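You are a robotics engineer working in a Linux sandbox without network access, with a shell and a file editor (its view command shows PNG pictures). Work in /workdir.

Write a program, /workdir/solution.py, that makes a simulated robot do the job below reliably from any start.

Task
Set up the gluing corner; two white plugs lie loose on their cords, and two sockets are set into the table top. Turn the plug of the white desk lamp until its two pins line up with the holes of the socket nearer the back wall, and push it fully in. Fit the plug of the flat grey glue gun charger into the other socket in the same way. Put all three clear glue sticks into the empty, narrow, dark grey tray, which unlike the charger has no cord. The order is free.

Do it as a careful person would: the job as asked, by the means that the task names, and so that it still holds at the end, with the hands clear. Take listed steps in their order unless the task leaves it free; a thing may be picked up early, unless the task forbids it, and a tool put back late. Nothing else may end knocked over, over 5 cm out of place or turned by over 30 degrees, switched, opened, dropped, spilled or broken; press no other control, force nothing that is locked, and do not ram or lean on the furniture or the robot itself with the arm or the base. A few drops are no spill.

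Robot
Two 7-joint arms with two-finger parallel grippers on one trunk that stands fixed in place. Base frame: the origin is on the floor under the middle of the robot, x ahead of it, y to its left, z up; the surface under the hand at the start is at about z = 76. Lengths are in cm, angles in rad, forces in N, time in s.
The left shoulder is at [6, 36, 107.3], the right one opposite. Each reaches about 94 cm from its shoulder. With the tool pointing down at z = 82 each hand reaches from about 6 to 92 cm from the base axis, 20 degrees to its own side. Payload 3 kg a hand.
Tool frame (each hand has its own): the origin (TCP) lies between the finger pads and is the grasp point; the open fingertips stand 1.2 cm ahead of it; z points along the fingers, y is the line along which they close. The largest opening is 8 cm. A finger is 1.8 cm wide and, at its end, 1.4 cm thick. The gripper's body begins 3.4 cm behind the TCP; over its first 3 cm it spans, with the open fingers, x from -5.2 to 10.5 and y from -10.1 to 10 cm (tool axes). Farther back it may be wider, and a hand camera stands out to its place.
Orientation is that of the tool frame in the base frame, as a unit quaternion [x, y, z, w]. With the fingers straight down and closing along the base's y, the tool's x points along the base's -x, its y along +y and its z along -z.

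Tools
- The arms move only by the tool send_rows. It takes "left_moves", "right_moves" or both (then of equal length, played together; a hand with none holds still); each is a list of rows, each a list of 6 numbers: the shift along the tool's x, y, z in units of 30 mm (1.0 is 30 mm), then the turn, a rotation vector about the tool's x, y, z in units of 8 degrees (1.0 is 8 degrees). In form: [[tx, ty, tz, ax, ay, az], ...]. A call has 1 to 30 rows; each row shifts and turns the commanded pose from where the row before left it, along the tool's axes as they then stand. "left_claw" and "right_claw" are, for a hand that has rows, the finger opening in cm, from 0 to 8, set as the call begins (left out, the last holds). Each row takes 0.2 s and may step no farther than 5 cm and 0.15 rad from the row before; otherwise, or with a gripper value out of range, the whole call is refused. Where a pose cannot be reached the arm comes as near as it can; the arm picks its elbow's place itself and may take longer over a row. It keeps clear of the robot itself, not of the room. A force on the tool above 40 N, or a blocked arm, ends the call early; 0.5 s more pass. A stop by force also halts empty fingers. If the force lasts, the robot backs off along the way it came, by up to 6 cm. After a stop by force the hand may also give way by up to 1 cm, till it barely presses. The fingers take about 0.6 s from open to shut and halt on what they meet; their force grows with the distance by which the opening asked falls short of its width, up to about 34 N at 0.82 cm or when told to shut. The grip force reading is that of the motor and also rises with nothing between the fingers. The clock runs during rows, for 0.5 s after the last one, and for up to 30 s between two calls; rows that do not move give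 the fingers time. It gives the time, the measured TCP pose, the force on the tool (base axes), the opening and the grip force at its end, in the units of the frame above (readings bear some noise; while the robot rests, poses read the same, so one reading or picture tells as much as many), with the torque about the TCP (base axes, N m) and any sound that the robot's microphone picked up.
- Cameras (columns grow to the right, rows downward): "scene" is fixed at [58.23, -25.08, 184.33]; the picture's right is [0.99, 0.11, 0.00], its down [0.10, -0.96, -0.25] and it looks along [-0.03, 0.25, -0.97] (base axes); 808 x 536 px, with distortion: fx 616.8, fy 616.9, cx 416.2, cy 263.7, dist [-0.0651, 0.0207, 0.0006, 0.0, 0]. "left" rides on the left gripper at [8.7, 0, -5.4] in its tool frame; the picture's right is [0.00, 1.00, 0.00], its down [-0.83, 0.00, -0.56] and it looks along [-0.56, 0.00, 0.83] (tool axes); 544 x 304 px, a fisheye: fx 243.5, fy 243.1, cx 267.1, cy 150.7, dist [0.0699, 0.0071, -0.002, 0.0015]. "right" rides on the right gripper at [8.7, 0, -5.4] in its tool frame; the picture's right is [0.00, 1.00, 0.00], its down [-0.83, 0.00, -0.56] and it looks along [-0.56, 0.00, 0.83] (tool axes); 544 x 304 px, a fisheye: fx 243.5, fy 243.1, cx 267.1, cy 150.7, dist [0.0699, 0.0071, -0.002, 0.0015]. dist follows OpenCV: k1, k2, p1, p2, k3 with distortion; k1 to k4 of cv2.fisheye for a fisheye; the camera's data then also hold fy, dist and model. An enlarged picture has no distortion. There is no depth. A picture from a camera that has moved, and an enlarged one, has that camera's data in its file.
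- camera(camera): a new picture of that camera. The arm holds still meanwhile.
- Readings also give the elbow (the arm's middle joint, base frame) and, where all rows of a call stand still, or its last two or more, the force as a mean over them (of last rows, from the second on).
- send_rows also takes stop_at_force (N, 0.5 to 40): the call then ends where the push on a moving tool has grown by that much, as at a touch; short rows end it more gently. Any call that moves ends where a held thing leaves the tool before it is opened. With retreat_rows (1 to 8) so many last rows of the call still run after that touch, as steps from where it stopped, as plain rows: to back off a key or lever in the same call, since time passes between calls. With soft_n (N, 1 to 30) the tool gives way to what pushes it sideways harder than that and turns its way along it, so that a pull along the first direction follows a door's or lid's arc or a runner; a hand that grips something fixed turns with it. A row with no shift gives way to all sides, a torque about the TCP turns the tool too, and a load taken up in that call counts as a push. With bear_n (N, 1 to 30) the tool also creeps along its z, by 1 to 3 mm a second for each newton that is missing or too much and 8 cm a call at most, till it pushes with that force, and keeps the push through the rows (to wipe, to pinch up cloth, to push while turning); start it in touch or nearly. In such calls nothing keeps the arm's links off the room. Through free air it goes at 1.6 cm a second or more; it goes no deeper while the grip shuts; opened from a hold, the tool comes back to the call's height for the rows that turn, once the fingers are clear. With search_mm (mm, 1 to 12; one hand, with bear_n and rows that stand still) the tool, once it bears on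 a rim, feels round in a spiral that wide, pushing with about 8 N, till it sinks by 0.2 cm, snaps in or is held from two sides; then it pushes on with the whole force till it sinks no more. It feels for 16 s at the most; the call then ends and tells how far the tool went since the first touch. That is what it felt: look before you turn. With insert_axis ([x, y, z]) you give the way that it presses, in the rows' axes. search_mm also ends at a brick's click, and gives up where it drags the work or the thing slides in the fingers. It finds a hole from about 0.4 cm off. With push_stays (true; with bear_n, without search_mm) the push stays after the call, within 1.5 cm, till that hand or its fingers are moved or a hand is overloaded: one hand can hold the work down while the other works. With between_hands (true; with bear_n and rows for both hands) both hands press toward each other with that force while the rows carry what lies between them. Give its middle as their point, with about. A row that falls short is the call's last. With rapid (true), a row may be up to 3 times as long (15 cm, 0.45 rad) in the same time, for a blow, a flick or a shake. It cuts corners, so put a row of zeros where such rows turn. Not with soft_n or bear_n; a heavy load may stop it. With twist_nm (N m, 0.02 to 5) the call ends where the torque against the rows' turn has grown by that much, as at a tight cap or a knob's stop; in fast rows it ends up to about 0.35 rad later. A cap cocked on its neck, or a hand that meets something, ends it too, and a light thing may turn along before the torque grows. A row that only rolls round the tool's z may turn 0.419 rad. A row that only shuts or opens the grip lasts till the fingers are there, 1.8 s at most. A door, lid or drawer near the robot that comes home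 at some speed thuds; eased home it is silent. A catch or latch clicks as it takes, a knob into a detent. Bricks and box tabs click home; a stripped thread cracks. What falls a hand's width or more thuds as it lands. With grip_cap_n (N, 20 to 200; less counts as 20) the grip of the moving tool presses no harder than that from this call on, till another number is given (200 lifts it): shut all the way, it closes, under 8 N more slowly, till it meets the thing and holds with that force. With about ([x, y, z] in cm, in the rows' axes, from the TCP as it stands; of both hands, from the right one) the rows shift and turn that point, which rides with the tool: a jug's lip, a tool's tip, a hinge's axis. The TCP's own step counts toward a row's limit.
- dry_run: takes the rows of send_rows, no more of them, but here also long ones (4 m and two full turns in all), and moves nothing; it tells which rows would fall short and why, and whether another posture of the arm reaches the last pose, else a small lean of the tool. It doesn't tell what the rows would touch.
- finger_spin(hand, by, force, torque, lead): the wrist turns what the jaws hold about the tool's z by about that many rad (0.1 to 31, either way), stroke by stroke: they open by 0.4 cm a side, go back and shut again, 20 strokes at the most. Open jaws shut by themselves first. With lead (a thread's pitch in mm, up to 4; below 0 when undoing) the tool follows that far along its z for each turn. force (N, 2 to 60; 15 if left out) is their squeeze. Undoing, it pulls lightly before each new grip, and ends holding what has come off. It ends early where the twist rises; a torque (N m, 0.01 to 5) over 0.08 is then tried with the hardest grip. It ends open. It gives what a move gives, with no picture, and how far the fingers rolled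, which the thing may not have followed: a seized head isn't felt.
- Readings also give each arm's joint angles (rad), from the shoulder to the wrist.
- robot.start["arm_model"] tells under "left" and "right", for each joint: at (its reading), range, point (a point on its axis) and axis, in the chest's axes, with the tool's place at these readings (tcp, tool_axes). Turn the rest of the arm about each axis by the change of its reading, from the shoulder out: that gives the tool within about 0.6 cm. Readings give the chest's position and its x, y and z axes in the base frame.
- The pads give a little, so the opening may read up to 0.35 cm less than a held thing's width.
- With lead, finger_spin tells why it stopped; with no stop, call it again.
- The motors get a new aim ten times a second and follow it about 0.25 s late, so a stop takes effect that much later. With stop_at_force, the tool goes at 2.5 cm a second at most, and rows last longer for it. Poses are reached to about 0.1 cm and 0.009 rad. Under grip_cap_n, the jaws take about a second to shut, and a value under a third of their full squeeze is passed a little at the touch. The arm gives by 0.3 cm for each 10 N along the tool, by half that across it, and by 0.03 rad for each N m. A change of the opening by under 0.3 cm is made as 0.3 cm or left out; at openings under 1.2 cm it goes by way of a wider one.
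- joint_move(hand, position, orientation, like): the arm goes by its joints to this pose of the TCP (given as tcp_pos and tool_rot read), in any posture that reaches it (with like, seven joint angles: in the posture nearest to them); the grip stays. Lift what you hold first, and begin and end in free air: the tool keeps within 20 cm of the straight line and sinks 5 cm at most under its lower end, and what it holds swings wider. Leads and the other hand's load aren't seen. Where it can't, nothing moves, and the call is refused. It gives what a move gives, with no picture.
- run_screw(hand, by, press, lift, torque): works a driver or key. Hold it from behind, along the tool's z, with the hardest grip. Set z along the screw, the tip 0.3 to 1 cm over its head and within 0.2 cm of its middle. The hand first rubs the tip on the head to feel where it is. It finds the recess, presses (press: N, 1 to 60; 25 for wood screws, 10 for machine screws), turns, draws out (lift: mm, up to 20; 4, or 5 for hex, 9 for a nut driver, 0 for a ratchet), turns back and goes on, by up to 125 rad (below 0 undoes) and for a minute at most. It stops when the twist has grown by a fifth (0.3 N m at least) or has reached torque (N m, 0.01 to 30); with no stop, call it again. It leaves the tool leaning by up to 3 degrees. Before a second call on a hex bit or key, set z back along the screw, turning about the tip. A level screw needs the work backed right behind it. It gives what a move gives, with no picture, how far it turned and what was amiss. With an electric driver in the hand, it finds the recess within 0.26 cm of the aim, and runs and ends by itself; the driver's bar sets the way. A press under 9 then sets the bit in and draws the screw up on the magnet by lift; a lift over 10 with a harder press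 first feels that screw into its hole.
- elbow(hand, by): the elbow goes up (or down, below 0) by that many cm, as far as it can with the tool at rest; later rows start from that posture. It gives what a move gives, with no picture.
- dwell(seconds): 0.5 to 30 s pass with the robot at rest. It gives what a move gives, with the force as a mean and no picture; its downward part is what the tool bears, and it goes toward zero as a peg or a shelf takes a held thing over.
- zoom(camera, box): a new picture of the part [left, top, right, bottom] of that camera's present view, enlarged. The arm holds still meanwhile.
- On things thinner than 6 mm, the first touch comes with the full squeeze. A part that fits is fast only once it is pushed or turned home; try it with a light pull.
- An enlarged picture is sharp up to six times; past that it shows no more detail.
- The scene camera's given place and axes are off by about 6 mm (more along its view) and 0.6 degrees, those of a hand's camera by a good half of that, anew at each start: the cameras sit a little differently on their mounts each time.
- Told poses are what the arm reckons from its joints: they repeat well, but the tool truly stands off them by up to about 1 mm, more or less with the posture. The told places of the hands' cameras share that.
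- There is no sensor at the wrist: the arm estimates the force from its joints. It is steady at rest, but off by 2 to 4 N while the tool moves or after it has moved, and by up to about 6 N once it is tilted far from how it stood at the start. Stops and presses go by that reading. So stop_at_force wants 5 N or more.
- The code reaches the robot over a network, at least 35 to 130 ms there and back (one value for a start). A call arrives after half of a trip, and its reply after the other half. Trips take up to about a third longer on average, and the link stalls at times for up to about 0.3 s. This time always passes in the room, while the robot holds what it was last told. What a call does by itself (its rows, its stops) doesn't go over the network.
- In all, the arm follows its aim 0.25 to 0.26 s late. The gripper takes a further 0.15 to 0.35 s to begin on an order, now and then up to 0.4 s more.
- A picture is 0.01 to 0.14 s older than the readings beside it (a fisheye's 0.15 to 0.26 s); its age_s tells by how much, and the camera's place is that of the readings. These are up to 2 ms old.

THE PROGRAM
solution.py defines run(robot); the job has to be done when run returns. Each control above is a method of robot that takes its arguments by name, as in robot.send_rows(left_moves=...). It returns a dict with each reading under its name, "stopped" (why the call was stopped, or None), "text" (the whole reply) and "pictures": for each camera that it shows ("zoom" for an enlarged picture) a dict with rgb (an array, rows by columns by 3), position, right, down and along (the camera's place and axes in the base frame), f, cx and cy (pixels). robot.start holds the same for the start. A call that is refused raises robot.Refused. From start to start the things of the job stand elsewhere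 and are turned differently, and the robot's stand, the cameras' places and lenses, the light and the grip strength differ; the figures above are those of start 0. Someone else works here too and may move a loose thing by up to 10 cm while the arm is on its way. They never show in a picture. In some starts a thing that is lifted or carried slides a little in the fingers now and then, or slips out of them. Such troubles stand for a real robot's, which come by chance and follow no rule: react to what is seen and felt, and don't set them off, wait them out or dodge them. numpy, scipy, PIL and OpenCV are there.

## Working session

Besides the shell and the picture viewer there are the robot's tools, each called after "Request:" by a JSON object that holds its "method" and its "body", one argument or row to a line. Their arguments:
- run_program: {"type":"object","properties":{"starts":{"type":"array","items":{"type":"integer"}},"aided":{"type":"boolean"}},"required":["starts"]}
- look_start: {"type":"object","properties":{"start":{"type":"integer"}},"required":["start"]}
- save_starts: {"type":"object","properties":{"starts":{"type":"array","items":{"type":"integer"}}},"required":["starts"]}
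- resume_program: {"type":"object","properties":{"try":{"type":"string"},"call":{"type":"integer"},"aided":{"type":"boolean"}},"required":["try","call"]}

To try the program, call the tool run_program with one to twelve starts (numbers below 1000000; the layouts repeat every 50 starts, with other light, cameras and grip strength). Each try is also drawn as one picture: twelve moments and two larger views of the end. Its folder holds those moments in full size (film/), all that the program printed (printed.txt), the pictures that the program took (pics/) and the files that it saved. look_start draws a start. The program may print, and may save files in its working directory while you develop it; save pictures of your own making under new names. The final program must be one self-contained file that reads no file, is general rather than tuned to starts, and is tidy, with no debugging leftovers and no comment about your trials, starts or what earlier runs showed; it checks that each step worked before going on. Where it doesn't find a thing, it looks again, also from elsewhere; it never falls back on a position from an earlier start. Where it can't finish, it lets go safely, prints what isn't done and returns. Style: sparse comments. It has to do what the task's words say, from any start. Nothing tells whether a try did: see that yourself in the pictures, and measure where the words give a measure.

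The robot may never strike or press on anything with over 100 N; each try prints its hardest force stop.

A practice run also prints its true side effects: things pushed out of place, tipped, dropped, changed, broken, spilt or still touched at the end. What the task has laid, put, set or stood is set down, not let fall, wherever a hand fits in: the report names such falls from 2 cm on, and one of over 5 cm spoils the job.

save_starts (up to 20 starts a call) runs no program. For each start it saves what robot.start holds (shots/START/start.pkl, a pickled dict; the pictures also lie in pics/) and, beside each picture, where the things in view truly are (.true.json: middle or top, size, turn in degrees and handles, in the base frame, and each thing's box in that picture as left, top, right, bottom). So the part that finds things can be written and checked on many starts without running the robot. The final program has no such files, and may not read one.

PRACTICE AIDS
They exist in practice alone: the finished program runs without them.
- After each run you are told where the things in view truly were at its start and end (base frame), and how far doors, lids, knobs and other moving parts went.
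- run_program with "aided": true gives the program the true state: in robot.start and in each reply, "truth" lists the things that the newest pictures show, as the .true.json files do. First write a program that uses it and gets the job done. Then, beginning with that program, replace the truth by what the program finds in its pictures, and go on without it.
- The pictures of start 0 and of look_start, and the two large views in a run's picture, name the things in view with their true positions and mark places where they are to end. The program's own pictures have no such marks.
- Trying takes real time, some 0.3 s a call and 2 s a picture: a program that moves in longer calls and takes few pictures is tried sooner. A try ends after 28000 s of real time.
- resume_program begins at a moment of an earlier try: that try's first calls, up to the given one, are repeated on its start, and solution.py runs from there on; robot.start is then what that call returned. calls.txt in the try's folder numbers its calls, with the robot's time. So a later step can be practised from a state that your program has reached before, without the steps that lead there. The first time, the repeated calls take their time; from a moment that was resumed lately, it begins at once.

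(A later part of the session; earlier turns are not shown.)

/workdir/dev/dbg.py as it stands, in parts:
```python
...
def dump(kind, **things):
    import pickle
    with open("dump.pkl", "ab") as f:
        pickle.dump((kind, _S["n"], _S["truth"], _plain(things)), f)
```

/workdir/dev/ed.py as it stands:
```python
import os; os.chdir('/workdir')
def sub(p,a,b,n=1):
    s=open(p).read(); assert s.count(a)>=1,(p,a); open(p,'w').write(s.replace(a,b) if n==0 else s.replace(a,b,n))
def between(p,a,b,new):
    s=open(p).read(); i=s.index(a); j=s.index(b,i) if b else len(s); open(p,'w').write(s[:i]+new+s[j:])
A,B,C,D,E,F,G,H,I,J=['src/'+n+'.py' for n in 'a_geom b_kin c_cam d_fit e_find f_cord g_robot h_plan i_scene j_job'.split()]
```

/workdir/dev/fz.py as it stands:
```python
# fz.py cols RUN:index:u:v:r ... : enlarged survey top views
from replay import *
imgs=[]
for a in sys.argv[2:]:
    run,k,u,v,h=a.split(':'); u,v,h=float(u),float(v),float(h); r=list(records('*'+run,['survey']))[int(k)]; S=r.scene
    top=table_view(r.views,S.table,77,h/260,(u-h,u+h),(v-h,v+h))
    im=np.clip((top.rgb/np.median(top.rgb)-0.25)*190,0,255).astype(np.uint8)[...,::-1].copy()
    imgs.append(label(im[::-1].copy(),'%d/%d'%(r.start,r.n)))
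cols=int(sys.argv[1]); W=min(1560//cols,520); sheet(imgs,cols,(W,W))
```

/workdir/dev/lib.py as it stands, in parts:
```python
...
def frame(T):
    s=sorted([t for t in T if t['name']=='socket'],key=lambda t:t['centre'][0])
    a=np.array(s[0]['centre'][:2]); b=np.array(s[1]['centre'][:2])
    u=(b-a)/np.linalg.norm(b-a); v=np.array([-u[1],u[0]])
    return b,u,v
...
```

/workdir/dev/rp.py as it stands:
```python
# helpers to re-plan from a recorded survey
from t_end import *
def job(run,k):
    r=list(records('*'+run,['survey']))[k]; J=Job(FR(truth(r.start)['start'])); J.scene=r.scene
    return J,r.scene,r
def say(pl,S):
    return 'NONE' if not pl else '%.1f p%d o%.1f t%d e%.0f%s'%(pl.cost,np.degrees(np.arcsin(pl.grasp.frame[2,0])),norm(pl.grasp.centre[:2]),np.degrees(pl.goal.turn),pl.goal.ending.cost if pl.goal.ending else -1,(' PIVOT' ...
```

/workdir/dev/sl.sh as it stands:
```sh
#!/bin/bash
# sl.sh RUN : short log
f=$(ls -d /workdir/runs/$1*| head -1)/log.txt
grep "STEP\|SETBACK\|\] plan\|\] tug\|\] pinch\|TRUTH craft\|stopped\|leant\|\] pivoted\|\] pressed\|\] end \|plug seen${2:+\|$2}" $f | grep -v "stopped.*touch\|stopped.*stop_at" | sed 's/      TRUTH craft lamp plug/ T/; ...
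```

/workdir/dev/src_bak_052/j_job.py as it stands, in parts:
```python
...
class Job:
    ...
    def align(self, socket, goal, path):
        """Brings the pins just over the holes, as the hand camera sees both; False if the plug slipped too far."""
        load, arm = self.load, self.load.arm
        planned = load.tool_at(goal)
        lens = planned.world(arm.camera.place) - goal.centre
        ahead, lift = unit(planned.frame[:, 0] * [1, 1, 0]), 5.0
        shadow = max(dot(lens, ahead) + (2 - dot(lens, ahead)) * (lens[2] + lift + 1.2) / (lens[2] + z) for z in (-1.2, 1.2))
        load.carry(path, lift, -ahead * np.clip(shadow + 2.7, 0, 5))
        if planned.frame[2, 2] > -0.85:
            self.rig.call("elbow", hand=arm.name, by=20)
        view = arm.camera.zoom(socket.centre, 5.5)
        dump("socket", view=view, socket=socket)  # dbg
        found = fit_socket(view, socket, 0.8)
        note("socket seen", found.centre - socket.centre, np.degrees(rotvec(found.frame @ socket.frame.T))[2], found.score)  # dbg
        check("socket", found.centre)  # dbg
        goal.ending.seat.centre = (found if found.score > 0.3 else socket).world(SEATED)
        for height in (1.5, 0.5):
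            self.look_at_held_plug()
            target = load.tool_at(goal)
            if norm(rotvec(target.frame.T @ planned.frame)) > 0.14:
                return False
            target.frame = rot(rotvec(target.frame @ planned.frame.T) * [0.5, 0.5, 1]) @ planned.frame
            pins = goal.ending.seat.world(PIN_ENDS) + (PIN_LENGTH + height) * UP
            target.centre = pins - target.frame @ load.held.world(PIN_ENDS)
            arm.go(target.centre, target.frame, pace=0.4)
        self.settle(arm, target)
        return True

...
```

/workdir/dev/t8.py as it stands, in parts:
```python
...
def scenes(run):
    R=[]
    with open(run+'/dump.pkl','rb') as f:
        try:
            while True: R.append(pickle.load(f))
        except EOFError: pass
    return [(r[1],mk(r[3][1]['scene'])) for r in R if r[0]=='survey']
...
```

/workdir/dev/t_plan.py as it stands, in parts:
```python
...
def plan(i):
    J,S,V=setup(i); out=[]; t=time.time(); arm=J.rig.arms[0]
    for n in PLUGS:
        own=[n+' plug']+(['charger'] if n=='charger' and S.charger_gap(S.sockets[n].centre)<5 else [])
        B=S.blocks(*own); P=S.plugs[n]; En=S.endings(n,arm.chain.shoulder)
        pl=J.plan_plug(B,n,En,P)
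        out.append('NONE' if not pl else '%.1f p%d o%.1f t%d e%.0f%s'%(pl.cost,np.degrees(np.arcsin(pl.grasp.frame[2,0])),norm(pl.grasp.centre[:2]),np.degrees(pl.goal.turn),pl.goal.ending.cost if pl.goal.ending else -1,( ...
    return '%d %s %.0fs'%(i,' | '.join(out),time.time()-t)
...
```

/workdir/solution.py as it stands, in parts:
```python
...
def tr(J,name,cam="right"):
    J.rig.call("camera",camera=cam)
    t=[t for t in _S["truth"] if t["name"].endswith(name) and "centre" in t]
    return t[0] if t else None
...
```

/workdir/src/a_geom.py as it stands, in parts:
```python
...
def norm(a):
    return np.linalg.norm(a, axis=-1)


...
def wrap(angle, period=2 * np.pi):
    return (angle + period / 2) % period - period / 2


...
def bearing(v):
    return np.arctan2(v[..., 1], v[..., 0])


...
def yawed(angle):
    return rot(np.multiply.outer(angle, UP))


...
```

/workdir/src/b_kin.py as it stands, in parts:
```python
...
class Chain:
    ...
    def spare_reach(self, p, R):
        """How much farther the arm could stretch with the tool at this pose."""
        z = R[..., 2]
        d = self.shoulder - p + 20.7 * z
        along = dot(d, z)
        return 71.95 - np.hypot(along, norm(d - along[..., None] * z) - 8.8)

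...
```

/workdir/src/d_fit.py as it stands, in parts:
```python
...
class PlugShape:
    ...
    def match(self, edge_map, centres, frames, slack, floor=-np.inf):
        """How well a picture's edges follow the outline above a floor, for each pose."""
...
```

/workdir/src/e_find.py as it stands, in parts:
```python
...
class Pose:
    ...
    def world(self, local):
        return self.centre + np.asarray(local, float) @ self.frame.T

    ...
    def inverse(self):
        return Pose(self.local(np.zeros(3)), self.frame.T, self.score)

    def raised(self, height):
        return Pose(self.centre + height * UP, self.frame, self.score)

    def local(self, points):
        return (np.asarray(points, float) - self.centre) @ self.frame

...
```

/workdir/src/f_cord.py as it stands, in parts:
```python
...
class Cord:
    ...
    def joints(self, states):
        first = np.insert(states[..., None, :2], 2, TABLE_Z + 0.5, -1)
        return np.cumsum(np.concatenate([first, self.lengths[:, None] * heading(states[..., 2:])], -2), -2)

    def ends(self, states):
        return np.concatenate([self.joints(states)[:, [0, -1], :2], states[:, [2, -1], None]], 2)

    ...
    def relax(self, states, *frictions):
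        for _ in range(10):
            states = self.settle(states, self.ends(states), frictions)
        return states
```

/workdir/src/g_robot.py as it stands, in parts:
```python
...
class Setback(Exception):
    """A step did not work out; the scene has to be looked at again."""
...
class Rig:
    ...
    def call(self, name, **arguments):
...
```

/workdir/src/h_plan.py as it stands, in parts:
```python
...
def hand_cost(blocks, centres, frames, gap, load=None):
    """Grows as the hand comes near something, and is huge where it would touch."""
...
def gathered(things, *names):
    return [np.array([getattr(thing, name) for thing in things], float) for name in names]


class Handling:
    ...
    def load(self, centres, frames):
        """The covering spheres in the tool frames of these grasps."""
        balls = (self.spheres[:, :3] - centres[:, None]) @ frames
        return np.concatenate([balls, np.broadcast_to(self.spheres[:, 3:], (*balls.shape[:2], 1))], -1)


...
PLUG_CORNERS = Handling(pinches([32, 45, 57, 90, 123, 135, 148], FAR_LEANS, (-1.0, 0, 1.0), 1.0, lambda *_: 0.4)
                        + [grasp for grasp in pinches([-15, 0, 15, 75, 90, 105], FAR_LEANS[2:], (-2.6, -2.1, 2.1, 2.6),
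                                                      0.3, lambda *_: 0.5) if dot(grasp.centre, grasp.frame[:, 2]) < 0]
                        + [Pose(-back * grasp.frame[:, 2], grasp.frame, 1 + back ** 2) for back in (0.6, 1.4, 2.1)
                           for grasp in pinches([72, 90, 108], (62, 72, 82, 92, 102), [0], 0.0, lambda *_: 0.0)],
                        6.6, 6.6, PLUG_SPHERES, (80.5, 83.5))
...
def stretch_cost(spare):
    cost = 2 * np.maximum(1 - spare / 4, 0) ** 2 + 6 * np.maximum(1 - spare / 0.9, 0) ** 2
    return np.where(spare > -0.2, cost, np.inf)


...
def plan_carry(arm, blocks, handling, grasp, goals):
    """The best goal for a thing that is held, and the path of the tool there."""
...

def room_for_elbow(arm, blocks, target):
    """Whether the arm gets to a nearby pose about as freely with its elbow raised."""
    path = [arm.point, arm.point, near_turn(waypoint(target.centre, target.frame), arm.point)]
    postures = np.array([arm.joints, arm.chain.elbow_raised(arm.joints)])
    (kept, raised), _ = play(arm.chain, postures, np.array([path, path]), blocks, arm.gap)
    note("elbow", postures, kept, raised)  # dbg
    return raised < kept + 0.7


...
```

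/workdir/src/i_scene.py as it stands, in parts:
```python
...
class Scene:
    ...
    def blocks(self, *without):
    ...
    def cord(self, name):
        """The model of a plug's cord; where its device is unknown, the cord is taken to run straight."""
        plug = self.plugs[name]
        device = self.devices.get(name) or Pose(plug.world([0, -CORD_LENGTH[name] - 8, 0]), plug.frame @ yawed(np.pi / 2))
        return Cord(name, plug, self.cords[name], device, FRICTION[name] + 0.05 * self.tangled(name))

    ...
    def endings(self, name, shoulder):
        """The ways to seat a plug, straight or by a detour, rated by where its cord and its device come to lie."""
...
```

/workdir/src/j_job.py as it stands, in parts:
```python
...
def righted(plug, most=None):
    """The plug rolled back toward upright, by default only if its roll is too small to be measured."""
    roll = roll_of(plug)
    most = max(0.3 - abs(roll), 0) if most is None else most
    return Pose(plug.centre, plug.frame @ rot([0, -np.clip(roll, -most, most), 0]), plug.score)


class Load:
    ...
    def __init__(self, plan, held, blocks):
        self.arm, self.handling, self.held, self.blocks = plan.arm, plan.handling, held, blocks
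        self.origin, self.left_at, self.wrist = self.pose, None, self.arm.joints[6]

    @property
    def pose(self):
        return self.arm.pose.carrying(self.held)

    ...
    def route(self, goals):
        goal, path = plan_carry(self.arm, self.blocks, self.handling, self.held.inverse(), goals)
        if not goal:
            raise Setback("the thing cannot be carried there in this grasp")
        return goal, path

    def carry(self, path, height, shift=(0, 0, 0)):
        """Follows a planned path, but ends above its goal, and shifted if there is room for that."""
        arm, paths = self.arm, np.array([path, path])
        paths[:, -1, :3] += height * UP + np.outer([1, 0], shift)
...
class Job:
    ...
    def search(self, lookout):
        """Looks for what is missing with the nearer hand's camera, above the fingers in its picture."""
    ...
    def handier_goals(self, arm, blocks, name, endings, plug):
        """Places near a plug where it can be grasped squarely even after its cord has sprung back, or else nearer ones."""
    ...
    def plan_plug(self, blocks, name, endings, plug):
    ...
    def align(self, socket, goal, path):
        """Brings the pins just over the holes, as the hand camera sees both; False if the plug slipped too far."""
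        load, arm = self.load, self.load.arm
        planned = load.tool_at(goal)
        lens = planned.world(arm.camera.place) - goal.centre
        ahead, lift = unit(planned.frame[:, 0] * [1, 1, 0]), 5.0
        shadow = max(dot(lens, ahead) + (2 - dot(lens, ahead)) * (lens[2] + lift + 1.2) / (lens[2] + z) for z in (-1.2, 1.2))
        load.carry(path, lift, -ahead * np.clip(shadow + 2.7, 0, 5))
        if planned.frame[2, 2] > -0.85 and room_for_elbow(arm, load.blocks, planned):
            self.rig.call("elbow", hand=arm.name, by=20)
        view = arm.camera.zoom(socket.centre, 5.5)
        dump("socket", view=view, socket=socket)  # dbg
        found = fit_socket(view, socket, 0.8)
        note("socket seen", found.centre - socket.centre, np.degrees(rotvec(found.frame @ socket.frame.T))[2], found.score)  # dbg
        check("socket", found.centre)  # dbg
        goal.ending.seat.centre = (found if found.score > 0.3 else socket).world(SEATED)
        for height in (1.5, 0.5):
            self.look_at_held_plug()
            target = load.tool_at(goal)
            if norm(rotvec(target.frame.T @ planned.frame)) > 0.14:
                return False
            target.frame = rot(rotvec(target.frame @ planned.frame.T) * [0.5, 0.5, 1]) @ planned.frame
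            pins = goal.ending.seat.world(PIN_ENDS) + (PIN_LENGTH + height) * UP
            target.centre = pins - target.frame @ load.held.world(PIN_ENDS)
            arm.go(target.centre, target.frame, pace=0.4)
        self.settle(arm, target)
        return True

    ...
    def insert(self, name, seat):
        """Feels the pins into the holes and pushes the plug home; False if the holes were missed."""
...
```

```bash
cd /workdir/dev && cat t_end.py | head -20; cat > t14.py <<'E'
from rp import *
J,S,r=job(sys.argv[1],int(sys.argv[2])); name='lamp'; a=J.rig.arms[0]
B=S.blocks('lamp plug'); E=S.endings(name,a.chain.shoulder); p=righted(S.plugs[name])
print(S.table.local(p.centre),np.degrees(p.yaw-S.table.yaw),norm((p.centre-a.chain.shoulder)[:2]),len(S.cords[name]), S.table.local(a.chain.shoulder))
G=J.handier_goals(a,B,name,E,p); print(len(G),sorted(round(g.cost,1) for g in G)[:8])
H=PLUG_CORNERS
c,f,k=gathered(H.grasps,"centre","frame","score"); c,f=p.world(c),p.frame@f
sp=a.chain.spare_reach(c,f); lean=np.degrees(np.arccos(-f[:,2,2]))
hc=np.array([hand_cost([b],c,f,H.opening) for b in B])
tot=k+np.where(sp>-0.2,stretch_cost(sp),50-10*sp)+hc.max(0)+np.maximum(lean-53,0)*3
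for i in np.argsort(tot)[:12]: print(H.grasps[i].centre,'az %.0f lean %.0f spare %.1f hand %d %.1f'%(np.degrees(bearing(H.grasps[i].frame[:,0])),lean[i],sp[i],hc[:,i].argmax(),hc[:,i].max()),round(k[i],1))
print(say(J.plan_plug(B,name,E,p),S))
print(S.table.local(S.cords[name])[::2,:2].round(1).tolist())
E
python3 t14.py 071_start651 0; python3 t14.py 052_start601 2 | head -8; python3 fz.py 2 071_start651:0:-6:10:14 052_start601:0:-6:10:14
```

```text
from replay import *
class FR:
    def __init__(s,d): s.start=d
def setup(i):
    T=truth(i); J=Job(FR(T['start'])); table=Pose(T['o']+[0,0,.9],yawed(T['ang'])); S=J.scene=Scene(table)
    V=Survey(None,[View(T['start']['pictures']['scene'])])
    P=[Pose(np.r_[T[k]['centre'][:2],79.05],yawed(np.radians(T[k]['yaw'])),0.9) for k in ('lamp','chg')]
    S.plugs=dict(zip(PLUGS,P)); S.plugs_in=lambda v:P
    S.read_lamp(V)
    if 'lamp' not in S.devices and i!=48: S.devices['lamp']=Pose(table.world([-3,25,-.9]),table.frame@yawed(np.pi))
    if T['charger']:
        c=Pose(T['charger']['centre'],yawed(np.radians(T['charger']['yaw']))); S.devices['charger']=c
    else: S.read_boxes(V)
    if T['tray']: S.tray=Pose(T['tray']['centre'],yawed(np.radians(T['tray']['yaw'])))
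    S.read_plugs(V)
    for n,p in zip(PLUGS,P):
        if S.plugs.get(n) is not p: S.plugs[n]=p; S.cords[n]=np.zeros((0,3))
    return J,S,V
def one(i):
    J,S,V=setup(i); top=table_view(V,S.table,77.5,0.15,(-60,10),(-18,32))
[-7.5  10.04  2.11] -137.05850822574467 90.20000306779522 39 [-65.94 -58.67  30.39]
1 [np.float64(32.0)]
[0.85 0.53 0.4 ] az -148 lean 46 spare 0.7 hand 0 0.0 2.2
[2.03 0.54 0.5 ] az -165 lean 40 spare 1.6 hand 0 0.0 3.6
[2.1 0.  0.5] az 180 lean 44 spare 1.5 hand 0 0.0 3.6
[2.03 0.54 0.5 ] az -165 lean 50 spare 2.1 hand 0 0.0 4.0
[ 2.03 -0.54  0.5 ] az 165 lean 47 spare 0.7 hand 0 0.0 3.6
[2.1 0.  0.5] az 180 lean 53 spare 2.0 hand 7 0.1 4.0
[2.51 0.67 0.5 ] az -165 lean 40 spare 2.1 hand 0 0.0 6.1
[2.6 0.  0.5] az 180 lean 44 spare 2.0 hand 0 0.0 6.1
[2.51 0.67 0.5 ] az -165 lean 50 spare 2.5 hand 0 0.0 6.5
[2.51 0.67 0.5 ] az -165 lean 31 spare 0.8 hand 0 0.0 5.7
[ 2.51 -0.67  0.5 ] az 165 lean 47 spare 1.1 hand 0 0.0 6.1
[2.03 0.54 0.5 ] az -165 lean 31 spare 0.3 hand 0 0.0 3.2
NONE
[[-9.5, 12.5], [-10.2, 13.1], [-11.1, 13.5], [-12.0, 13.9], [-11.1, 13.5], [-10.2, 13.1], [-9.5, 12.5], [-8.9, 11.7], [-8.2, 10.9], [-7.4, 10.4], [-6.5, 9.9], [-5.5, 9.8], [-4.7, 10.4], [-4.4, 11.4], [-4.2, 12.3], [-4.0, 13.3], [-4.0, 14.3], [-3.9, 15.3], [-3.6, 16.3], [-3.3, 17.2]]
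[-11.43   8.74   2.06] -123.8774639360735 86.75152199072328 40 [-66.08 -58.63  30.39]
11 [np.float64(23.4), np.float64(27.5), np.float64(28.5), np.float64(29.2), np.float64(33.2), np.float64(34.1), np.float64(38.7), np.float64(42.9)]
[0.  0.  0.4] az 148 lean 48 spare 2.2 hand 0 0.0 0.8
[0.  0.  0.4] az -148 lean 37 spare 2.0 hand 0 0.0 0.8
[0.  0.  0.4] az -148 lean 47 spare 2.6 hand 0 0.0 1.2
[0.  0.  0.4] az 148 lean 39 spare 1.1 hand 0 0.0 0.5
[0.  0.  0.4] az -148 lean 28 spare 0.9 hand 0 0.0 0.5
[ 0.85 -0.53  0.4 ] az 148 lean 48 spare 3.0 hand 0 0.0 1.8
```

View /workdir/dev/a.png

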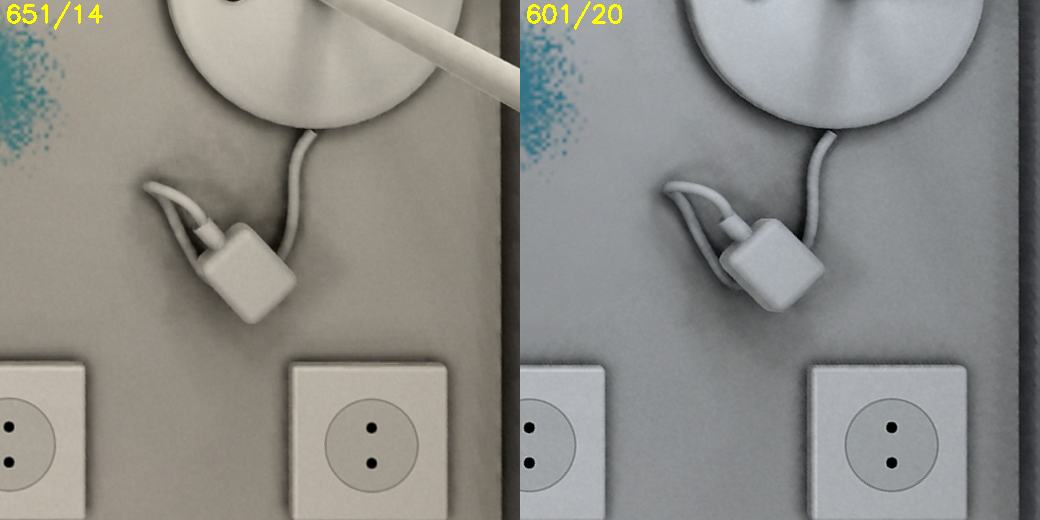

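```bash
cd /workdir && for r in 023_start302 031_start302 052_start602 058_start602 059_start602; do echo "== $r"; dev/sl.sh $r | grep -v "row \| Tc \|plug seen" | sed -n '/STEP lamp/,$p' | grep -v " T .*z 8" | cut -c1-100 | head -22; tail -2 runs/$r/printed.txt; done; cat dev/t8.py dev/t9.py
```

```text
== 023_start302
[70] STEP lamp
[70] SETBACK no grasp was found
[79]  T err [0.11 -0.02 0.08] z 78.10 yaw err -1.96 tilt 8.07 true 1
[80] STEP charger
[80] plan 1.61 grasp [0.00 0.00 0.70] 10.00 skew 0.00 goal [-19.50 -0.00 1.20] turn -12.43
[82] plan 1.08 grasp [0.00 0.00 0.70] 10.00 skew 0.00 goal [-19.50 -0.00 1.20] turn -12.12
[104] end 1.87 [6.03 2.58 3.37] True
[116]  T err [0.09 0.01 0.09] z 78.10 yaw err -1.66 tilt 5.29 true 1
[117] STEP lamp
[117] plan 18.10 grasp [0.00 0.00 0.40] 42.00 skew 0.00 goal [-8.61 6.74 2.23] turn 0.00
[119]  T err [-0.19 -0.04 0.33] z 78.10 yaw err -0.67 tilt 7.79 true 1
[119] plan 16.99 grasp [0.00 0.00 0.40] 42.00 skew 0.00 goal [-8.77 6.65 2.48] turn 0.00
[136]  T err [0.17 0.15 0.00] z 78.10 yaw err 178.73 tilt 45.25 true 48
[137] STEP lamp
[137] SETBACK no grasp was found
[146]  T err [0.30 0.91 -0.28] z 78.10 yaw err 158.63 tilt 39.08 true 48
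[147] STEP lamp
[147] SETBACK no grasp was found
[162]  T err [0.94 0.40 0.03] z 78.10 yaw err -24.02 tilt 14.90 true 48
[163] STEP lamp
[163] plan 3.84 grasp [0.00 0.00 0.70] 32.00 skew 11.00 goal [0.00 0.00 1.20] turn 30.52
[165]  T err [-0.02 0.19 0.21] z 78.10 yaw err -1.07 tilt 46.65 true 48
Setback (lamp): no grasp was found
Not done: the lamp's plug is not in its socket
== 031_start302
[18] STEP lamp
[18] plan 32.47 grasp [0.00 0.00 0.40] 42.00 skew 0.00 goal [-2.68 7.41 2.17] turn 30.00
[20]  T err [-0.07 0.03 -0.00] z 78.10 yaw err -0.46 tilt 3.08 true 1
[20] plan 31.09 grasp [0.00 0.00 0.40] 42.00 skew 0.00 goal [-2.66 7.36 2.20] turn 30.00
[38]  T err [-0.08 0.08 0.04] z 78.10 yaw err -179.01 tilt 6.30 true 4
[38] STEP lamp
[38] plan 18.37 grasp [0.00 0.00 0.70] 51.00 skew 22.00 goal [0.26 -0.00 1.19] turn 48.65
[40]  T err [0.15 0.28 0.09] z 78.10 yaw err 179.92 tilt 10.46 true 4
[40] plan 15.00 grasp [0.00 0.00 0.70] 51.00 skew 22.00 goal [0.26 -0.00 1.19] turn 48.87
[44]  T err [0.02 0.02 -0.09] z 78.20 yaw err -179.67 tilt 3.92 true 3
[66]  T err [-0.01 0.06 -0.06] z 78.10 yaw err -179.77 tilt 2.15 true 3
[66] end 1.01 [6.24 1.17 -0.66] False
[77] pressed [-0.04 0.12 0.09] True
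[80]  T err [0.04 0.01 -0.04] z 77.20 yaw err 0.68 tilt 0.00 true 0
[90]  T err [0.01 0.06 -0.05] z 77.20 yaw err -179.54 tilt 0.00 true 0
[90] STEP charger
[90] plan 1.86 grasp [0.00 0.00 0.70] -10.00 skew 0.00 goal [-19.50 0.00 1.20] turn -12.26
[92] plan 1.01 grasp [0.00 0.00 0.70] -10.00 skew 0.00 goal [-19.50 0.00 1.20] turn -11.20
[113] end 1.87 [2.97 2.01 4.18] True
[125]  T err [0.01 0.06 -0.05] z 77.20 yaw err -179.54 tilt 0.00 true 0
== 052_start602
[69] STEP lamp
[69] plan 32.06 grasp [0.00 0.00 0.40] 42.00 skew 0.00 goal [-2.64 7.28 2.20] turn 0.00
[71]  T err [-0.13 0.06 -0.00] z 78.10 yaw err -0.42 tilt 0.78 true 1
[71] plan 31.83 grasp [0.00 0.00 0.40] 42.00 skew 0.00 goal [-2.76 7.54 2.20] turn 0.00
[89]  T err [0.10 -0.19 0.05] z 78.10 yaw err -1.83 tilt 5.20 true 6
[89] STEP lamp
[89] plan 39.55 grasp [2.10 0.00 0.50] 32.00 skew 0.00 goal [-2.89 9.32 2.19] turn -60.00
[92]  T err [-0.10 0.12 0.29] z 78.10 yaw err -0.10 tilt 4.35 true 6
[92] plan 34.15 grasp [0.00 0.00 0.40] 42.00 skew 0.00 goal [-3.69 7.41 2.19] turn 30.00
[94]  T err [-0.10 0.36 0.13] z 78.10 yaw err -0.18 tilt 8.58 true 6
[94] plan 34.26 grasp [0.00 0.00 0.40] 42.00 skew 0.00 goal [-3.67 7.59 2.17] turn -30.00
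[112]  T err [0.07 -0.27 0.03] z 78.10 yaw err -1.66 tilt 6.84 true 9
[112] STEP lamp
[114]  T err [0.22 -0.04 0.10] z 78.10 yaw err 0.05 tilt 10.41 true 9
[114] plan 43.03 grasp [2.03 0.54 0.50] 32.00 skew 0.00 goal [-3.64 9.28 2.15] turn -60.00
[117]  T err [-0.24 0.08 -0.08] z 78.10 yaw err 0.43 tilt 9.68 true 9
[117] plan 24.71 grasp [0.00 0.00 0.40] 32.00 skew 0.00 goal [-4.08 9.37 2.16] turn -90.00
[135]  T err [0.08 -0.14 -0.04] z 77.80 yaw err 0.16 tilt 42.82 true 43
[135] STEP charger
[135] plan 1.49 grasp [0.00 0.00 0.70] 10.00 skew 0.00 goal [-19.50 0.00 1.20] turn -12.06
[137] plan 0.90 grasp [0.00 0.00 0.70] 10.00 skew 0.00 goal [-19.50 0.00 1.20] turn -12.30
[159] end 1.87 [5.53 0.87 4.35] True
Setback (lamp): the plug is not squarely in the fingers
Not done: the lamp's plug is not in its socket
== 058_start602
[106] STEP lamp
[106] plan 14.67 grasp [0.00 0.00 0.40] 42.00 skew 0.00 goal [-8.56 6.54 2.20] turn 30.00
[108]  T err [-0.17 0.14 0.13] z 78.10 yaw err -0.15 tilt 5.16 true 1
[108] plan 14.01 grasp [0.00 0.00 0.40] 42.00 skew 0.00 goal [-8.63 6.72 2.19] turn 30.00
[127]  T err [-0.08 -0.08 -0.08] z 77.70 yaw err 0.26 tilt 39.95 true 39
[127] STEP lamp
[127] plan 18.94 grasp [-0.00 -0.57 0.19] 72.00 skew 0.00 goal [-10.66 5.95 1.48] turn -30.00
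[129]  T err [-0.09 -0.04 0.11] z 77.70 yaw err 1.12 tilt 34.46 true 39
[129] plan 20.48 grasp [-0.00 -1.50 0.32] 51.00 skew 22.00 goal [0.26 -0.00 1.19] turn 21.67
[133]  T err [-0.08 0.01 0.15] z 77.70 yaw err -0.12 tilt 39.67 true 39
[140] SETBACK the thing cannot be carried there in this grasp
[150] STEP lamp
[150] plan 3.40 grasp [0.00 0.60 0.55] -20.00 skew 0.00 goal [0.00 0.00 1.20] turn -183.23
[151] SETBACK the arm met something on its way
[183] STEP charger
[183] plan 0.91 grasp [0.00 0.00 0.70] 0.00 skew 0.00 goal [-19.50 0.00 1.20] turn -182.56
[184] SETBACK the arm met something on its way
[195] STEP charger
[195] plan 0.94 grasp [0.00 0.00 0.70] 0.00 skew 0.00 goal [-19.50 0.00 1.20] turn -0.02
[197] plan 0.43 grasp [0.00 0.00 0.70] 0.00 skew 0.00 goal [-19.50 0.00 1.20] turn -0.40
[222] end 1.81 [9.96 3.29 -3.73] True
[239] STEP lamp
Setback (lamp): the plug is not where it was
Not done: the lamp's plug is not in its socket
== 059_start602
from replay import *
import pickle,glob
def scenes(run):
    R=[]
    with open(run+'/dump.pkl','rb') as f:
        try:
            while True: R.append(pickle.load(f))
        except EOFError: pass
    return [(r[1],mk(r[3][1]['scene'])) for r in R if r[0]=='survey']
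def mk(x):
    t,v=x
    if t=='pose': return Pose(*v)
    if t=='view': return None
    if t=='scene':
        o=Scene(mk(v['table'])); vars(o).update({k:mk(w) for k,w in v.items()})
        for n,h in o.homes.items(): o.plugs[n]=h
        return o
    if t=='dict': return {k:mk(w) for k,w in v.items()}
    if t=='list': return [mk(w) for w in v]
    return v
def latest():
    L={}
    for d in sorted(glob.glob('/workdir/runs/*_start*')):
        if int(d.split('/')[-1][:3])>=48 and os.path.exists(d+'/dump.pkl') and 'table ' in open(d+'/log.txt').read(300): L[int(d.split('start')[1])%50]=d
    return L
if __name__=='__main__':
  for i,d in sorted(latest().items()):
    S=scenes(d)[0][1]; s='%2d'%i
    for n in PLUGS:
        if n not in S.plugs or S.outlet(n) is None: s+=' | none'; continue
        p=S.plugs[n]; o=S.outlet(n); L=len(S.cords[n])*CORD_STEP
        s+=' | %s len %4.1f%s at %s nose %4d rel %4d dist %.0f'%(n[0],L,'*' if 0<L<CORD_LENGTH[n]-5 else ' ',S.table.local(p.centre)[:2].round(),np.degrees(bearing(S.table.frame.T@p.frame[:,1])),np.degrees(wrap(bearing(o-p.centre)-bearing(p.frame[:,1]))),norm((o-p.centre)[:2]))
        g=flat_gap(p,PLUG_HALF,S.cords[n]); s+=' under %.1f%s'%((g<0).sum()*0.5,'!' if (g<0).sum()>2 else '')
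    if '*' in s or '!' in s or i in (26,18,32): print(s,'R %.0f'%norm((S.table.centre-[6,-36,0])[:2]))
# t9.py l|c layouts: plan from the survey before the step
from t8 import *
from rp import FR,say
def prep(i,name):
    d=latest()[i]; log=open(d+'/log.txt').read()
    n=int(re.search(r'\[(\d+) \d+s\] STEP '+name,log)[1]); S=[s for k,s in scenes(d) if k<=n][-1]
    J=Job(FR(truth(i)['start'])); J.scene=S; return J,S
def one(a):
    i,name=a; J,S=prep(i,name); En=S.endings(name,J.rig.arms[0].chain.shoulder); C,tr,c=Scene.endings.__globals__['DEBUG']
    pl=J.plan_plug(S.blocks(name+' plug'),name,En,righted(S.plugs[name]))
    return '%2d f%d w%4d min %.0f '%(i,C.folded,np.degrees(C.wound),np.min(c))+' '.join('%d%s=%.0f'%(np.degrees(e.turn),'L'*int(e.low),e.cost) for e in sorted(En,key=lambda e:e.cost)[:4])+' %s | '%En[0].via[3:]+say(pl,S)
if __name__=='__main__':
    from multiprocessing import Pool
    for s in Pool(2).map(one,[(i,{'l':'lamp','c':'charger'}[sys.argv[1]]) for i in eval(sys.argv[2])]): print(s)
```

```bash
cd /workdir && python3 - <<'E'
import sys; sys.path.insert(0,'dev')
from ed import *
sub(H,'''def room_for_elbow(arm, blocks, target):
    """Whether the arm gets to a nearby pose about as freely with its elbow raised."""''','''def raise_elbow(arm, blocks, target):
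    """Raises the elbow if the arm then gets to a nearby pose about as freely."""''')
sub(H,'''    return raised < kept + 0.7
''','''    if raised < kept + 0.7:
        arm.rig.call("elbow", hand=arm.name, by=20)
''')
sub(J,'''        if planned.frame[2, 2] > -0.85 and room_for_elbow(arm, load.blocks, planned):
            self.rig.call("elbow", hand=arm.name, by=20)
''','''        if planned.frame[2, 2] > -0.85:
            raise_elbow(arm, load.blocks, planned)
''')
sub(J,'''        goal, path = plan_carry(self.arm, self.blocks, self.handling, self.held.inverse(), goals)
        if not goal:
            raise Setback("the thing cannot be carried there in this grasp")
        return goal, path
''','''        goal, path = plan_carry(self.arm, self.blocks, self.handling, self.held.inverse(), goals)
        if not goal:
            raise_elbow(self.arm, self.blocks, self.arm.pose.raised(1))
            goal, path = plan_carry(self.arm, self.blocks, self.handling, self.held.inverse(), goals)
        if not goal:
            raise Setback("the thing cannot be carried there in this grasp")
        return goal, path
''')
sub(J,'''        self.origin, self.left_at, self.wrist = self.pose, None, self.arm.joints[6]
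''','''        self.origin = Pose(self.pose.centre, yawed(-plan.skew) @ self.pose.frame)
        self.left_at, self.wrist = None, self.arm.joints[6]
''')
E
cd dev; sed -i "s/,'L'\*int(e.low)//; s/'%d%s=%.0f'/'%d=%.0f'/" t9.py; cat > t15.py <<'E'
# predicted against real lasting moves of fetches
from t8 import *
rows=[]
for d in sorted(glob.glob('/workdir/runs/*_start*')):
    if int(d.split('/')[-1][:3])<31 or not os.path.exists(d+'/dump.pkl'): continue
    log=open(d+'/log.txt').read()
    try: SS=scenes(d)
    except Exception: continue
    for (n,S),(m,S2) in zip(SS,SS[1:]):
        part=[l for l in log.splitlines() if re.match(r'\[\d+',l) and n<=int(re.match(r'\[(\d+)',l)[1])<m]
        st=[l for l in part if 'STEP' in l]; pl=[l for l in part if '] plan' in l]
        if not st or not pl or 'sticks' in st[0] or any('SETBACK' in l or '] gap' in l or 'tug' in l for l in part): continue
        name=st[0].split()[-1]
        if name not in S2.plugs: continue
        g=np.array(re.search(r'goal \[(.*?)\]',pl[-1])[1].split(),float); t=np.radians(float(pl[-1].split()[-1])); p=S.plugs[name]; q=S2.plugs[name]
        move=np.r_[(S.table.world(g)-p.centre)[:2],t]; real=np.r_[(q.centre-p.centre)[:2],wrap(q.yaw-p.yaw)]
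        C=S.cord(name); tr=C.carry(move[None]); out=[(C.ends(C.relax(tr[-1],f,C.friction))[:,0]-C.ends(C.rest)[:,0])[0] for f in (0.01,0.02,0.04,0.08)]
        f=lambda x:'(%5.1f %5.1f %4.0f)'%(x[0],x[1],np.degrees(x[2]))
        print(d[-12:],name[0],'F' if C.folded else ' ',f(move),'real',f(real),'tilt %2.0f'%np.degrees(q.tilt),f(out[0]),f(out[2])); rows.append([C.folded]+[norm((o-real)*[1,1,5]) for o in out+[move]])
rows=np.array(rows); print(rows[rows[:,0]>0].mean(0),rows[rows[:,0]==0].mean(0))
E
python3 t15.py
```

```text
031_start302 l   ( -3.0  -0.1   30) real ( -0.6  -0.4 -166) tilt  6 ( -2.3  -0.3  -11) ( -2.6  -0.3  -13)
031_start302 l F ( -0.3  -7.3   49) real ( -0.6  -7.2   49) tilt  0 (  1.8  -1.0    0) (  0.3  -2.2    4)
031_start302 c   ( -7.7   4.6  -11) real ( -7.7   4.6  -12) tilt  0 ( -7.6   4.7  -18) ( -7.7   4.6  -17)
031_start309 l   ( -7.1  -5.2  -73) real ( -7.3  -5.3  -71) tilt  0 ( -0.6  -0.6  -11) ( -4.7  -3.3  -12)
031_start408 c F (  3.6   5.0   97) real (  3.7   5.0   97) tilt  0 (  3.9   5.2   -0) (  3.7   5.0   16)
031_start408 l   ( -6.9  -4.2    5) real ( -6.9  -3.9    5) tilt  0 ( -5.2  -1.6  -29) ( -6.3  -2.9  -38)
031_start418 c   (-11.9   0.7 -106) real (-11.9   0.6 -105) tilt  0 (-10.2  -2.3  -64) (-11.7   0.3  -90)
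031_start429 l   ( -2.3   2.2    0) real ( -0.9   0.7   -2) tilt  3 ( -1.1   0.7   -2) ( -2.1   1.8   -5)
031_start429 l   (  8.2 -12.2  287) real (  8.3 -11.9  -74) tilt  0 (  0.5  -3.9   51) (  6.9 -10.6  138)
031_start429 c   ( -2.8  -6.5  -11) real ( -2.8  -6.2  -12) tilt  0 ( -2.7  -6.3  -21) ( -2.8  -6.4  -21)
031_start449 c   (  5.0  -7.2   99) real (  4.8  -7.3   98) tilt  0 (  0.5  -6.6    9) (  4.0  -6.7   23)
034_start418 l   (  0.2   3.1  -30) real (  0.2   2.7  -10) tilt 68 (  0.6   2.3   -6) (  0.4   2.9   -4)
034_start418 l   ( -0.4   2.9  -60) real ( -0.6   2.6  -27) tilt 52 ( -0.1   3.1   -6) ( -0.2   2.9   -6)
034_start418 l   (  1.8   2.3  -60) real (  2.3   1.5  -25) tilt 27 (  2.0   2.2  -13) (  2.0   2.2  -13)
034_start418 l   (  3.8  -4.4    0) real (  2.6  -3.5  -11) tilt 33 (  2.6  -2.1  -19) (  3.5  -3.8  -31)Traceback (most recent call last):
  File "/workdir/dev/t15.py", line 17, in <module>
    C=S.cord(name); tr=C.carry(move[None]); out=[(C.ends(C.relax(tr[-1],f,C.friction))[:,0]-C.ends(C.rest)[:,0])[0] for f in (0.01,0.02,0.04,0.08)]
  File "<string>", line 1837, in cord
  File "<string>", line 1672, in tangled
  File "<string>", line 1668, in cord_gap
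KeyError: 'charger'
```

```bash
cd /workdir/dev; sed -i "s/or '\] gap' in l/or '] held' in l/; s/if name not in S2.plugs: continue/if name not in S2.plugs or len(S.cords)<len(S.plugs): continue/" t15.py; python3 t15.py
```

```text
031_start302 l   ( -3.0  -0.1   30) real ( -0.6  -0.4 -166) tilt  6 ( -2.3  -0.3  -11) ( -2.6  -0.3  -13)
031_start429 l   ( -2.3   2.2    0) real ( -0.9   0.7   -2) tilt  3 ( -1.1   0.7   -2) ( -2.1   1.8   -5)
034_start418 l   (  0.2   3.1  -30) real (  0.2   2.7  -10) tilt 68 (  0.6   2.3   -6) (  0.4   2.9   -4)
034_start418 l   ( -0.4   2.9  -60) real ( -0.6   2.6  -27) tilt 52 ( -0.1   3.1   -6) ( -0.2   2.9   -6)
034_start418 l   (  1.8   2.3  -60) real (  2.3   1.5  -25) tilt 27 (  2.0   2.2  -13) (  2.0   2.2  -13)
034_start418 l   (  3.8  -4.4    0) real (  2.6  -3.5  -11) tilt 33 (  2.6  -2.1  -19) (  3.5  -3.8  -31)
039_start305 l F (-11.6  -0.1   30) real (-10.1  -0.3  -14) tilt 12 ( -9.3  -0.4  -30) (-10.9   0.0  -35)
040_start305 l   ( -1.8  -2.3    0) real ( -2.0  -1.0  -19) tilt 31 ( -1.6  -0.8  -11) ( -1.7  -1.9  -17)
041_start368 l   (  2.7   0.2  -90) real (  1.7   0.7  -45) tilt 50 (  1.8   2.7  -18) (  2.6   1.0  -25)
045_start405 l F ( -8.8   8.6  -60) real (-10.8   4.8  -30) tilt 14 ( -9.9   0.7  -52) (-11.1   3.5  -77)
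045_start405 l F (-12.2   0.0  -30) real (-10.8   0.0  -82) tilt 16 ( -9.1  -0.0  -42) (-11.7   0.3  -43)
045_start409 l   ( -0.2   2.9    0) real ( -0.9   0.7   -6) tilt 62 ( -0.8   1.5  -11) ( -0.3   2.5  -19)
045_start409 l   ( -0.1   5.9   30) real ( -2.2   6.3  -25) tilt 49 ( -2.4   2.3   -1) ( -0.7   4.4  -19)
045_start420 l   ( -8.8  -0.0    0) real ( -9.1  -0.9   -3) tilt 42 ( -7.9  -0.6  -30) ( -8.6  -0.4  -35)
045_start438 l   (  2.1   2.3   30) real (  1.7   2.8   10) tilt  9 (  0.4   2.3   -8) (  0.7   2.5   -7)
045_start438 l   ( -0.0  -0.1   30) real ( -0.1   0.2   15) tilt 26 ( -0.6   0.1    4) ( -0.3  -0.1    8)
045_start438 l   (  0.1  -0.1   30) real (  0.1  -0.2   16) tilt 21 ( -0.5   0.1    3) ( -0.3  -0.1    7)
045_start438 l   (  2.0  -2.2   60) real (  1.1  -0.1   28) tilt 23 ( -0.6  -1.4    5) ( -0.3  -1.4    7)
045_start468 l   (  2.3  -2.0  -90) real (  1.5  -1.3  -50) tilt 47 (  1.2   1.1  -12) (  2.2  -1.0  -18)
045_start482 l   ( -0.0   0.1    0) real (  0.1  -0.1    0) tilt 70 ( -0.0   0.1    0) ( -0.0   0.1    1)
045_start493 c   ( -9.0  -0.1  -30) real ( -6.3  -0.8  -20) tilt 41 ( -7.5  -0.6  -32) ( -8.8  -0.3  -40)
046_start518 l   (  3.7   0.5   90) real ( -0.3  -2.3   60) tilt 17 (  1.8   0.8   -8) (  2.4   1.0  -11)
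047_start543 c F ( -8.7   0.1  -60) real ( -6.6   0.1  -33) tilt 42 ( -8.7  -0.4  -35) ( -8.7  -0.0  -46)
048_start588 l   (  3.2   0.3   30) real (  1.6   0.8   23) tilt 12 (  0.5   0.4   -3) (  1.2   0.6    4)
051_start505 l F (-11.9  -0.0  -30) real (-10.5   2.5  -34) tilt 27 ( -9.1   0.1  -43) (-11.2   0.4  -52)
051_start505 l F (-12.1  -0.0  -30) real (-11.6   0.4  -85) tilt 18 ( -8.2  -0.7  -41) (-11.5  -0.0  -51)
051_start588 c   ( -6.1  -0.2   30) real ( -4.4  -1.7   37) tilt 58 ( -5.6   1.9   -3) ( -5.7   0.7    8)
051_start588 c   ( -0.2  -0.0    0) real (  0.4  -1.0   -2) tilt 45 ( -0.2   0.0   -0) ( -0.2   0.0   -0)
051_start588 c   ( -3.0   0.1    0) real ( -2.4  -0.9   -4) tilt 45 ( -2.7   0.6   -6) ( -2.9   0.2   -2)
051_start588 c   (  0.0   0.0    0) real (  0.7  -0.9    4) tilt 39 (  0.0   0.0   -0) (  0.0   0.0   -0)
051_start588 c   ( -2.1   2.0  -30) real ( -1.2   0.5  -13) tilt 38 ( -2.2   1.3  -15) ( -2.1   1.9  -21)
052_start601 l F ( -6.3   0.0   30) real ( -3.8   1.7   15) tilt 11 ( -1.2   0.7    4) ( -2.9   0.5    2)
052_start602 l F ( -3.1   0.3    0) real ( -0.9  -0.1   -7) tilt  5 ( -1.8  -0.3  -12) ( -2.7  -0.2  -17)
052_start602 l F ( -3.1   0.5  -30) real ( -0.9  -0.1  -10) tilt  7 ( -2.0  -0.2  -17) ( -2.9   0.1  -25)
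052_start602 l F ( -2.4   2.4  -90) real (  0.6   0.6  -11) tilt 43 ( -2.1  -0.1  -21) ( -2.7   0.7  -36)
052_start611 l F ( -6.1  -0.1    0) real ( -1.7  -1.8   15) tilt  5 ( -3.0   1.0  -26) ( -4.9   0.2  -41)
055_start609 l   ( -0.2  -0.3    0) real (  0.3  -0.4   11) tilt 71 ( -0.2  -0.2    2) ( -0.2  -0.3    2)
055_start609 l   ( -2.3   1.9    0) real ( -1.1   1.0  -11) tilt 69 ( -1.5   1.3  -10) ( -2.1   1.6  -14)
055_start609 l   ( -0.2  -0.2    0) real (  0.4  -0.1    5) tilt 72 ( -0.2  -0.1    1) ( -0.2  -0.1    1)
055_start609 l   ( -0.2  -0.2    0) real (  0.2   0.0   -1) tilt 72 ( -0.2  -0.1    1) ( -0.2  -0.2    1)
055_start609 l   ( -0.2  -0.2    0) real (  0.2  -0.0   12) tilt 67 ( -0.1  -0.2    1) ( -0.2  -0.2    1)
055_start643 c   ( -9.0  -0.0    0) real ( -2.0  -1.4   16) tilt 37 ( -8.8   0.4  -20) ( -8.9   0.0  -15)
055_start644 l   ( -3.1  -0.0  -30) real ( -1.4   0.2  -13) tilt  1 ( -2.0   0.5  -19) ( -2.8   0.2  -26)
055_start648 l   (  4.3   4.2  -30) real (  3.1   1.8  -16) tilt 14 (  2.2   0.8  -16) (  3.3   1.9  -33)
058_start602 l F ( -9.0   0.2   30) real ( -2.1  -0.3   41) tilt 40 ( -7.0  -0.0  -34) ( -8.1   0.1  -43)
060_start605 l F ( -0.3  -2.9    0) real ( -0.4  -2.1   -7) tilt 27 (  0.3  -0.5    4) (  0.1  -1.6    0)
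060_start605 l F (-12.1   0.2  -60) real ( -9.9   1.1  -33) tilt  8 ( -9.5   0.4  -45) (-11.6   0.6  -56)
060_start605 l F ( -2.4   2.2  -90) real ( -1.9   0.8  -37) tilt 11 ( -2.6   1.7  -18) ( -2.7   2.0  -22)
060_start605 l   (  2.8   0.0  -60) real (  3.3  -2.1   -3) tilt  9 (  1.5  -0.5    5) (  2.2  -0.3    5)
060_start605 l F ( -2.5   2.2  -60) real ( -0.6   0.5  -12) tilt 14 ( -2.6   1.4  -17) ( -2.6   2.0  -22)
060_start605 l   ( -2.5   2.2  -30) real ( -2.2   1.3  -13) tilt 18 ( -2.6   1.7  -17) ( -2.5   2.1  -22)
060_start605 l   ( -0.1  -0.1    0) real (  0.2  -0.2   -0) tilt 18 ( -0.1  -0.0    0) ( -0.1  -0.1    1)
060_start618 l   (  2.3  -1.8   90) real ( -0.7  -1.8   48) tilt 39 (  0.7  -1.5    2) (  1.3  -1.6   -2)
060_start618 l   (  5.8  -0.1  -30) real (  3.8  -0.1  -26) tilt 28 (  1.6   1.3  -10) (  3.8   0.9  -18)
060_start620 l F ( -8.7   8.4    0) real ( -9.2   6.0  -41) tilt 36 ( -8.4   2.3  -46) (-10.1   4.8  -68)
060_start632 l   (  0.2  -0.1   30) real (  1.0   0.2   13) tilt 71 (  0.2   0.1    6) (  0.3   0.1    6)
060_start632 l   ( -0.2   0.2    0) real (  0.5   0.4    6) tilt 70 ( -0.2   0.1   -0) ( -0.2   0.2   -0)
060_start632 l   ( -0.3   0.2    0) real (  0.3  -0.1    2) tilt 71 ( -0.2   0.1   -0) ( -0.2   0.2   -0)
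060_start632 l   ( -0.3   0.2    0) real (  0.2   0.6    6) tilt 71 ( -0.2   0.1   -0) ( -0.3   0.2   -0)
060_start632 l F ( -0.3   0.2    0) real ( -0.5   0.2    1) tilt 71 ( -0.2   0.1   -0) ( -0.3   0.2    0)
060_start632 l   ( -0.2   0.2    0) real (  0.2  -0.0    1) tilt 71 ( -0.2   0.2   -0) ( -0.2   0.2    0)
060_start632 l   ( -0.2   0.2    0) real (  0.2  -0.1    0) tilt 71 ( -0.2   0.2    0) ( -0.2   0.2    0)
061_start618 l   (  0.6  -3.0  -60) real (  0.6  -0.8  -37) tilt 51 ( -0.5  -1.1    2) (  0.5  -2.4   -2)
063_start605 l F (-12.2   0.1  -30) real (-10.5   1.3  -41) tilt 13 ( -9.3   0.2  -43) (-11.5   0.6  -53)
063_start605 l F ( -0.2   0.2  -60) real ( -0.3  -0.2  -21) tilt  6 ( -0.4   0.4   -5) ( -0.4   0.3   -6)
063_start620 l F ( -8.7   8.4  -30) real ( -8.5   3.0  -12) tilt 51 ( -9.0   0.9  -49) (-11.1   3.0  -67)
063_start620 l F ( -4.5   4.3   30) real ( -3.8   3.0  -11) tilt 31 ( -3.1   1.9  -19) ( -4.2   3.6  -25)
063_start620 l F ( -8.3   8.4  -30) real ( -8.2   3.3   -6) tilt 50 ( -8.7   0.9  -48) (-10.6   3.0  -65)
063_start620 l F ( -3.0  -0.0    0) real ( -3.4  -0.9  -52) tilt 26 ( -1.9   0.7  -10) ( -2.6   0.4  -14)
063_start620 l F ( -0.2  12.2  -90) real ( -1.7   7.4  -19) tilt  6 ( -4.2   7.0  -50) ( -2.5  11.3  -85)
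066_start605 l F ( -9.1  -0.0  -30) real ( -8.1  -1.4  -25) tilt 29 ( -7.3  -1.5  -34) ( -8.9  -0.5  -28)
071_start652 l F ( -8.9   0.0   30) real ( -3.3  -0.6   19) tilt 29 ( -6.6  -0.2  -33) ( -7.9  -0.1  -42)
071_start661 l F ( -6.1  -0.1    0) real ( -1.7  -1.9   13) tilt  7 ( -3.2   1.2  -26) ( -5.0   0.3  -40)
071_start661 l F ( -3.1  -0.1  -30) real ( -0.3  -0.2   -3) tilt  8 ( -1.9   0.1  -20) ( -2.9  -0.0  -29)
[1.   3.03 3.16 3.42 3.71 4.18] [0.   2.14 2.14 2.11 2.09 2.54]
```

```bash
cd /workdir/dev; python3 t15.py > t15.txt; python3 - <<'E'
import re,numpy as np
R=[]
for l in open('t15.txt'):
    g=re.findall(r'\(([^)]*)\)',l)
    if len(g)==4 and 'start302' not in l: R.append([[float(x) for x in h.split()] for h in g])
R=np.array(R); print(R.shape)
for sl in (slice(0,2),slice(2,3)):
    for cols in ([0],[2],[0,2],[0,3]):
        A=np.stack([R[:,c,sl].ravel() for c in cols],1); y=R[:,1,sl].ravel(); x=np.linalg.lstsq(A,y,rcond=None)[0]; print(sl,cols,x.round(2),np.sqrt(((A@x-y)**2).mean()).round(2))
E
```

```text
(73, 4, 3)
slice(0, 2, None) [0] [0.72] 1.35
slice(0, 2, None) [2] [0.94] 1.48
slice(0, 2, None) [0, 2] [0.45 0.4 ] 1.24
slice(0, 2, None) [0, 3] [0.16 0.63] 1.19
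slice(2, 3, None) [0] [0.47] 18.45
slice(2, 3, None) [2] [0.63] 22.44
slice(2, 3, None) [0, 2] [0.4 0.3] 17.52
slice(2, 3, None) [0, 3] [0.4 0.2] 17.65
```

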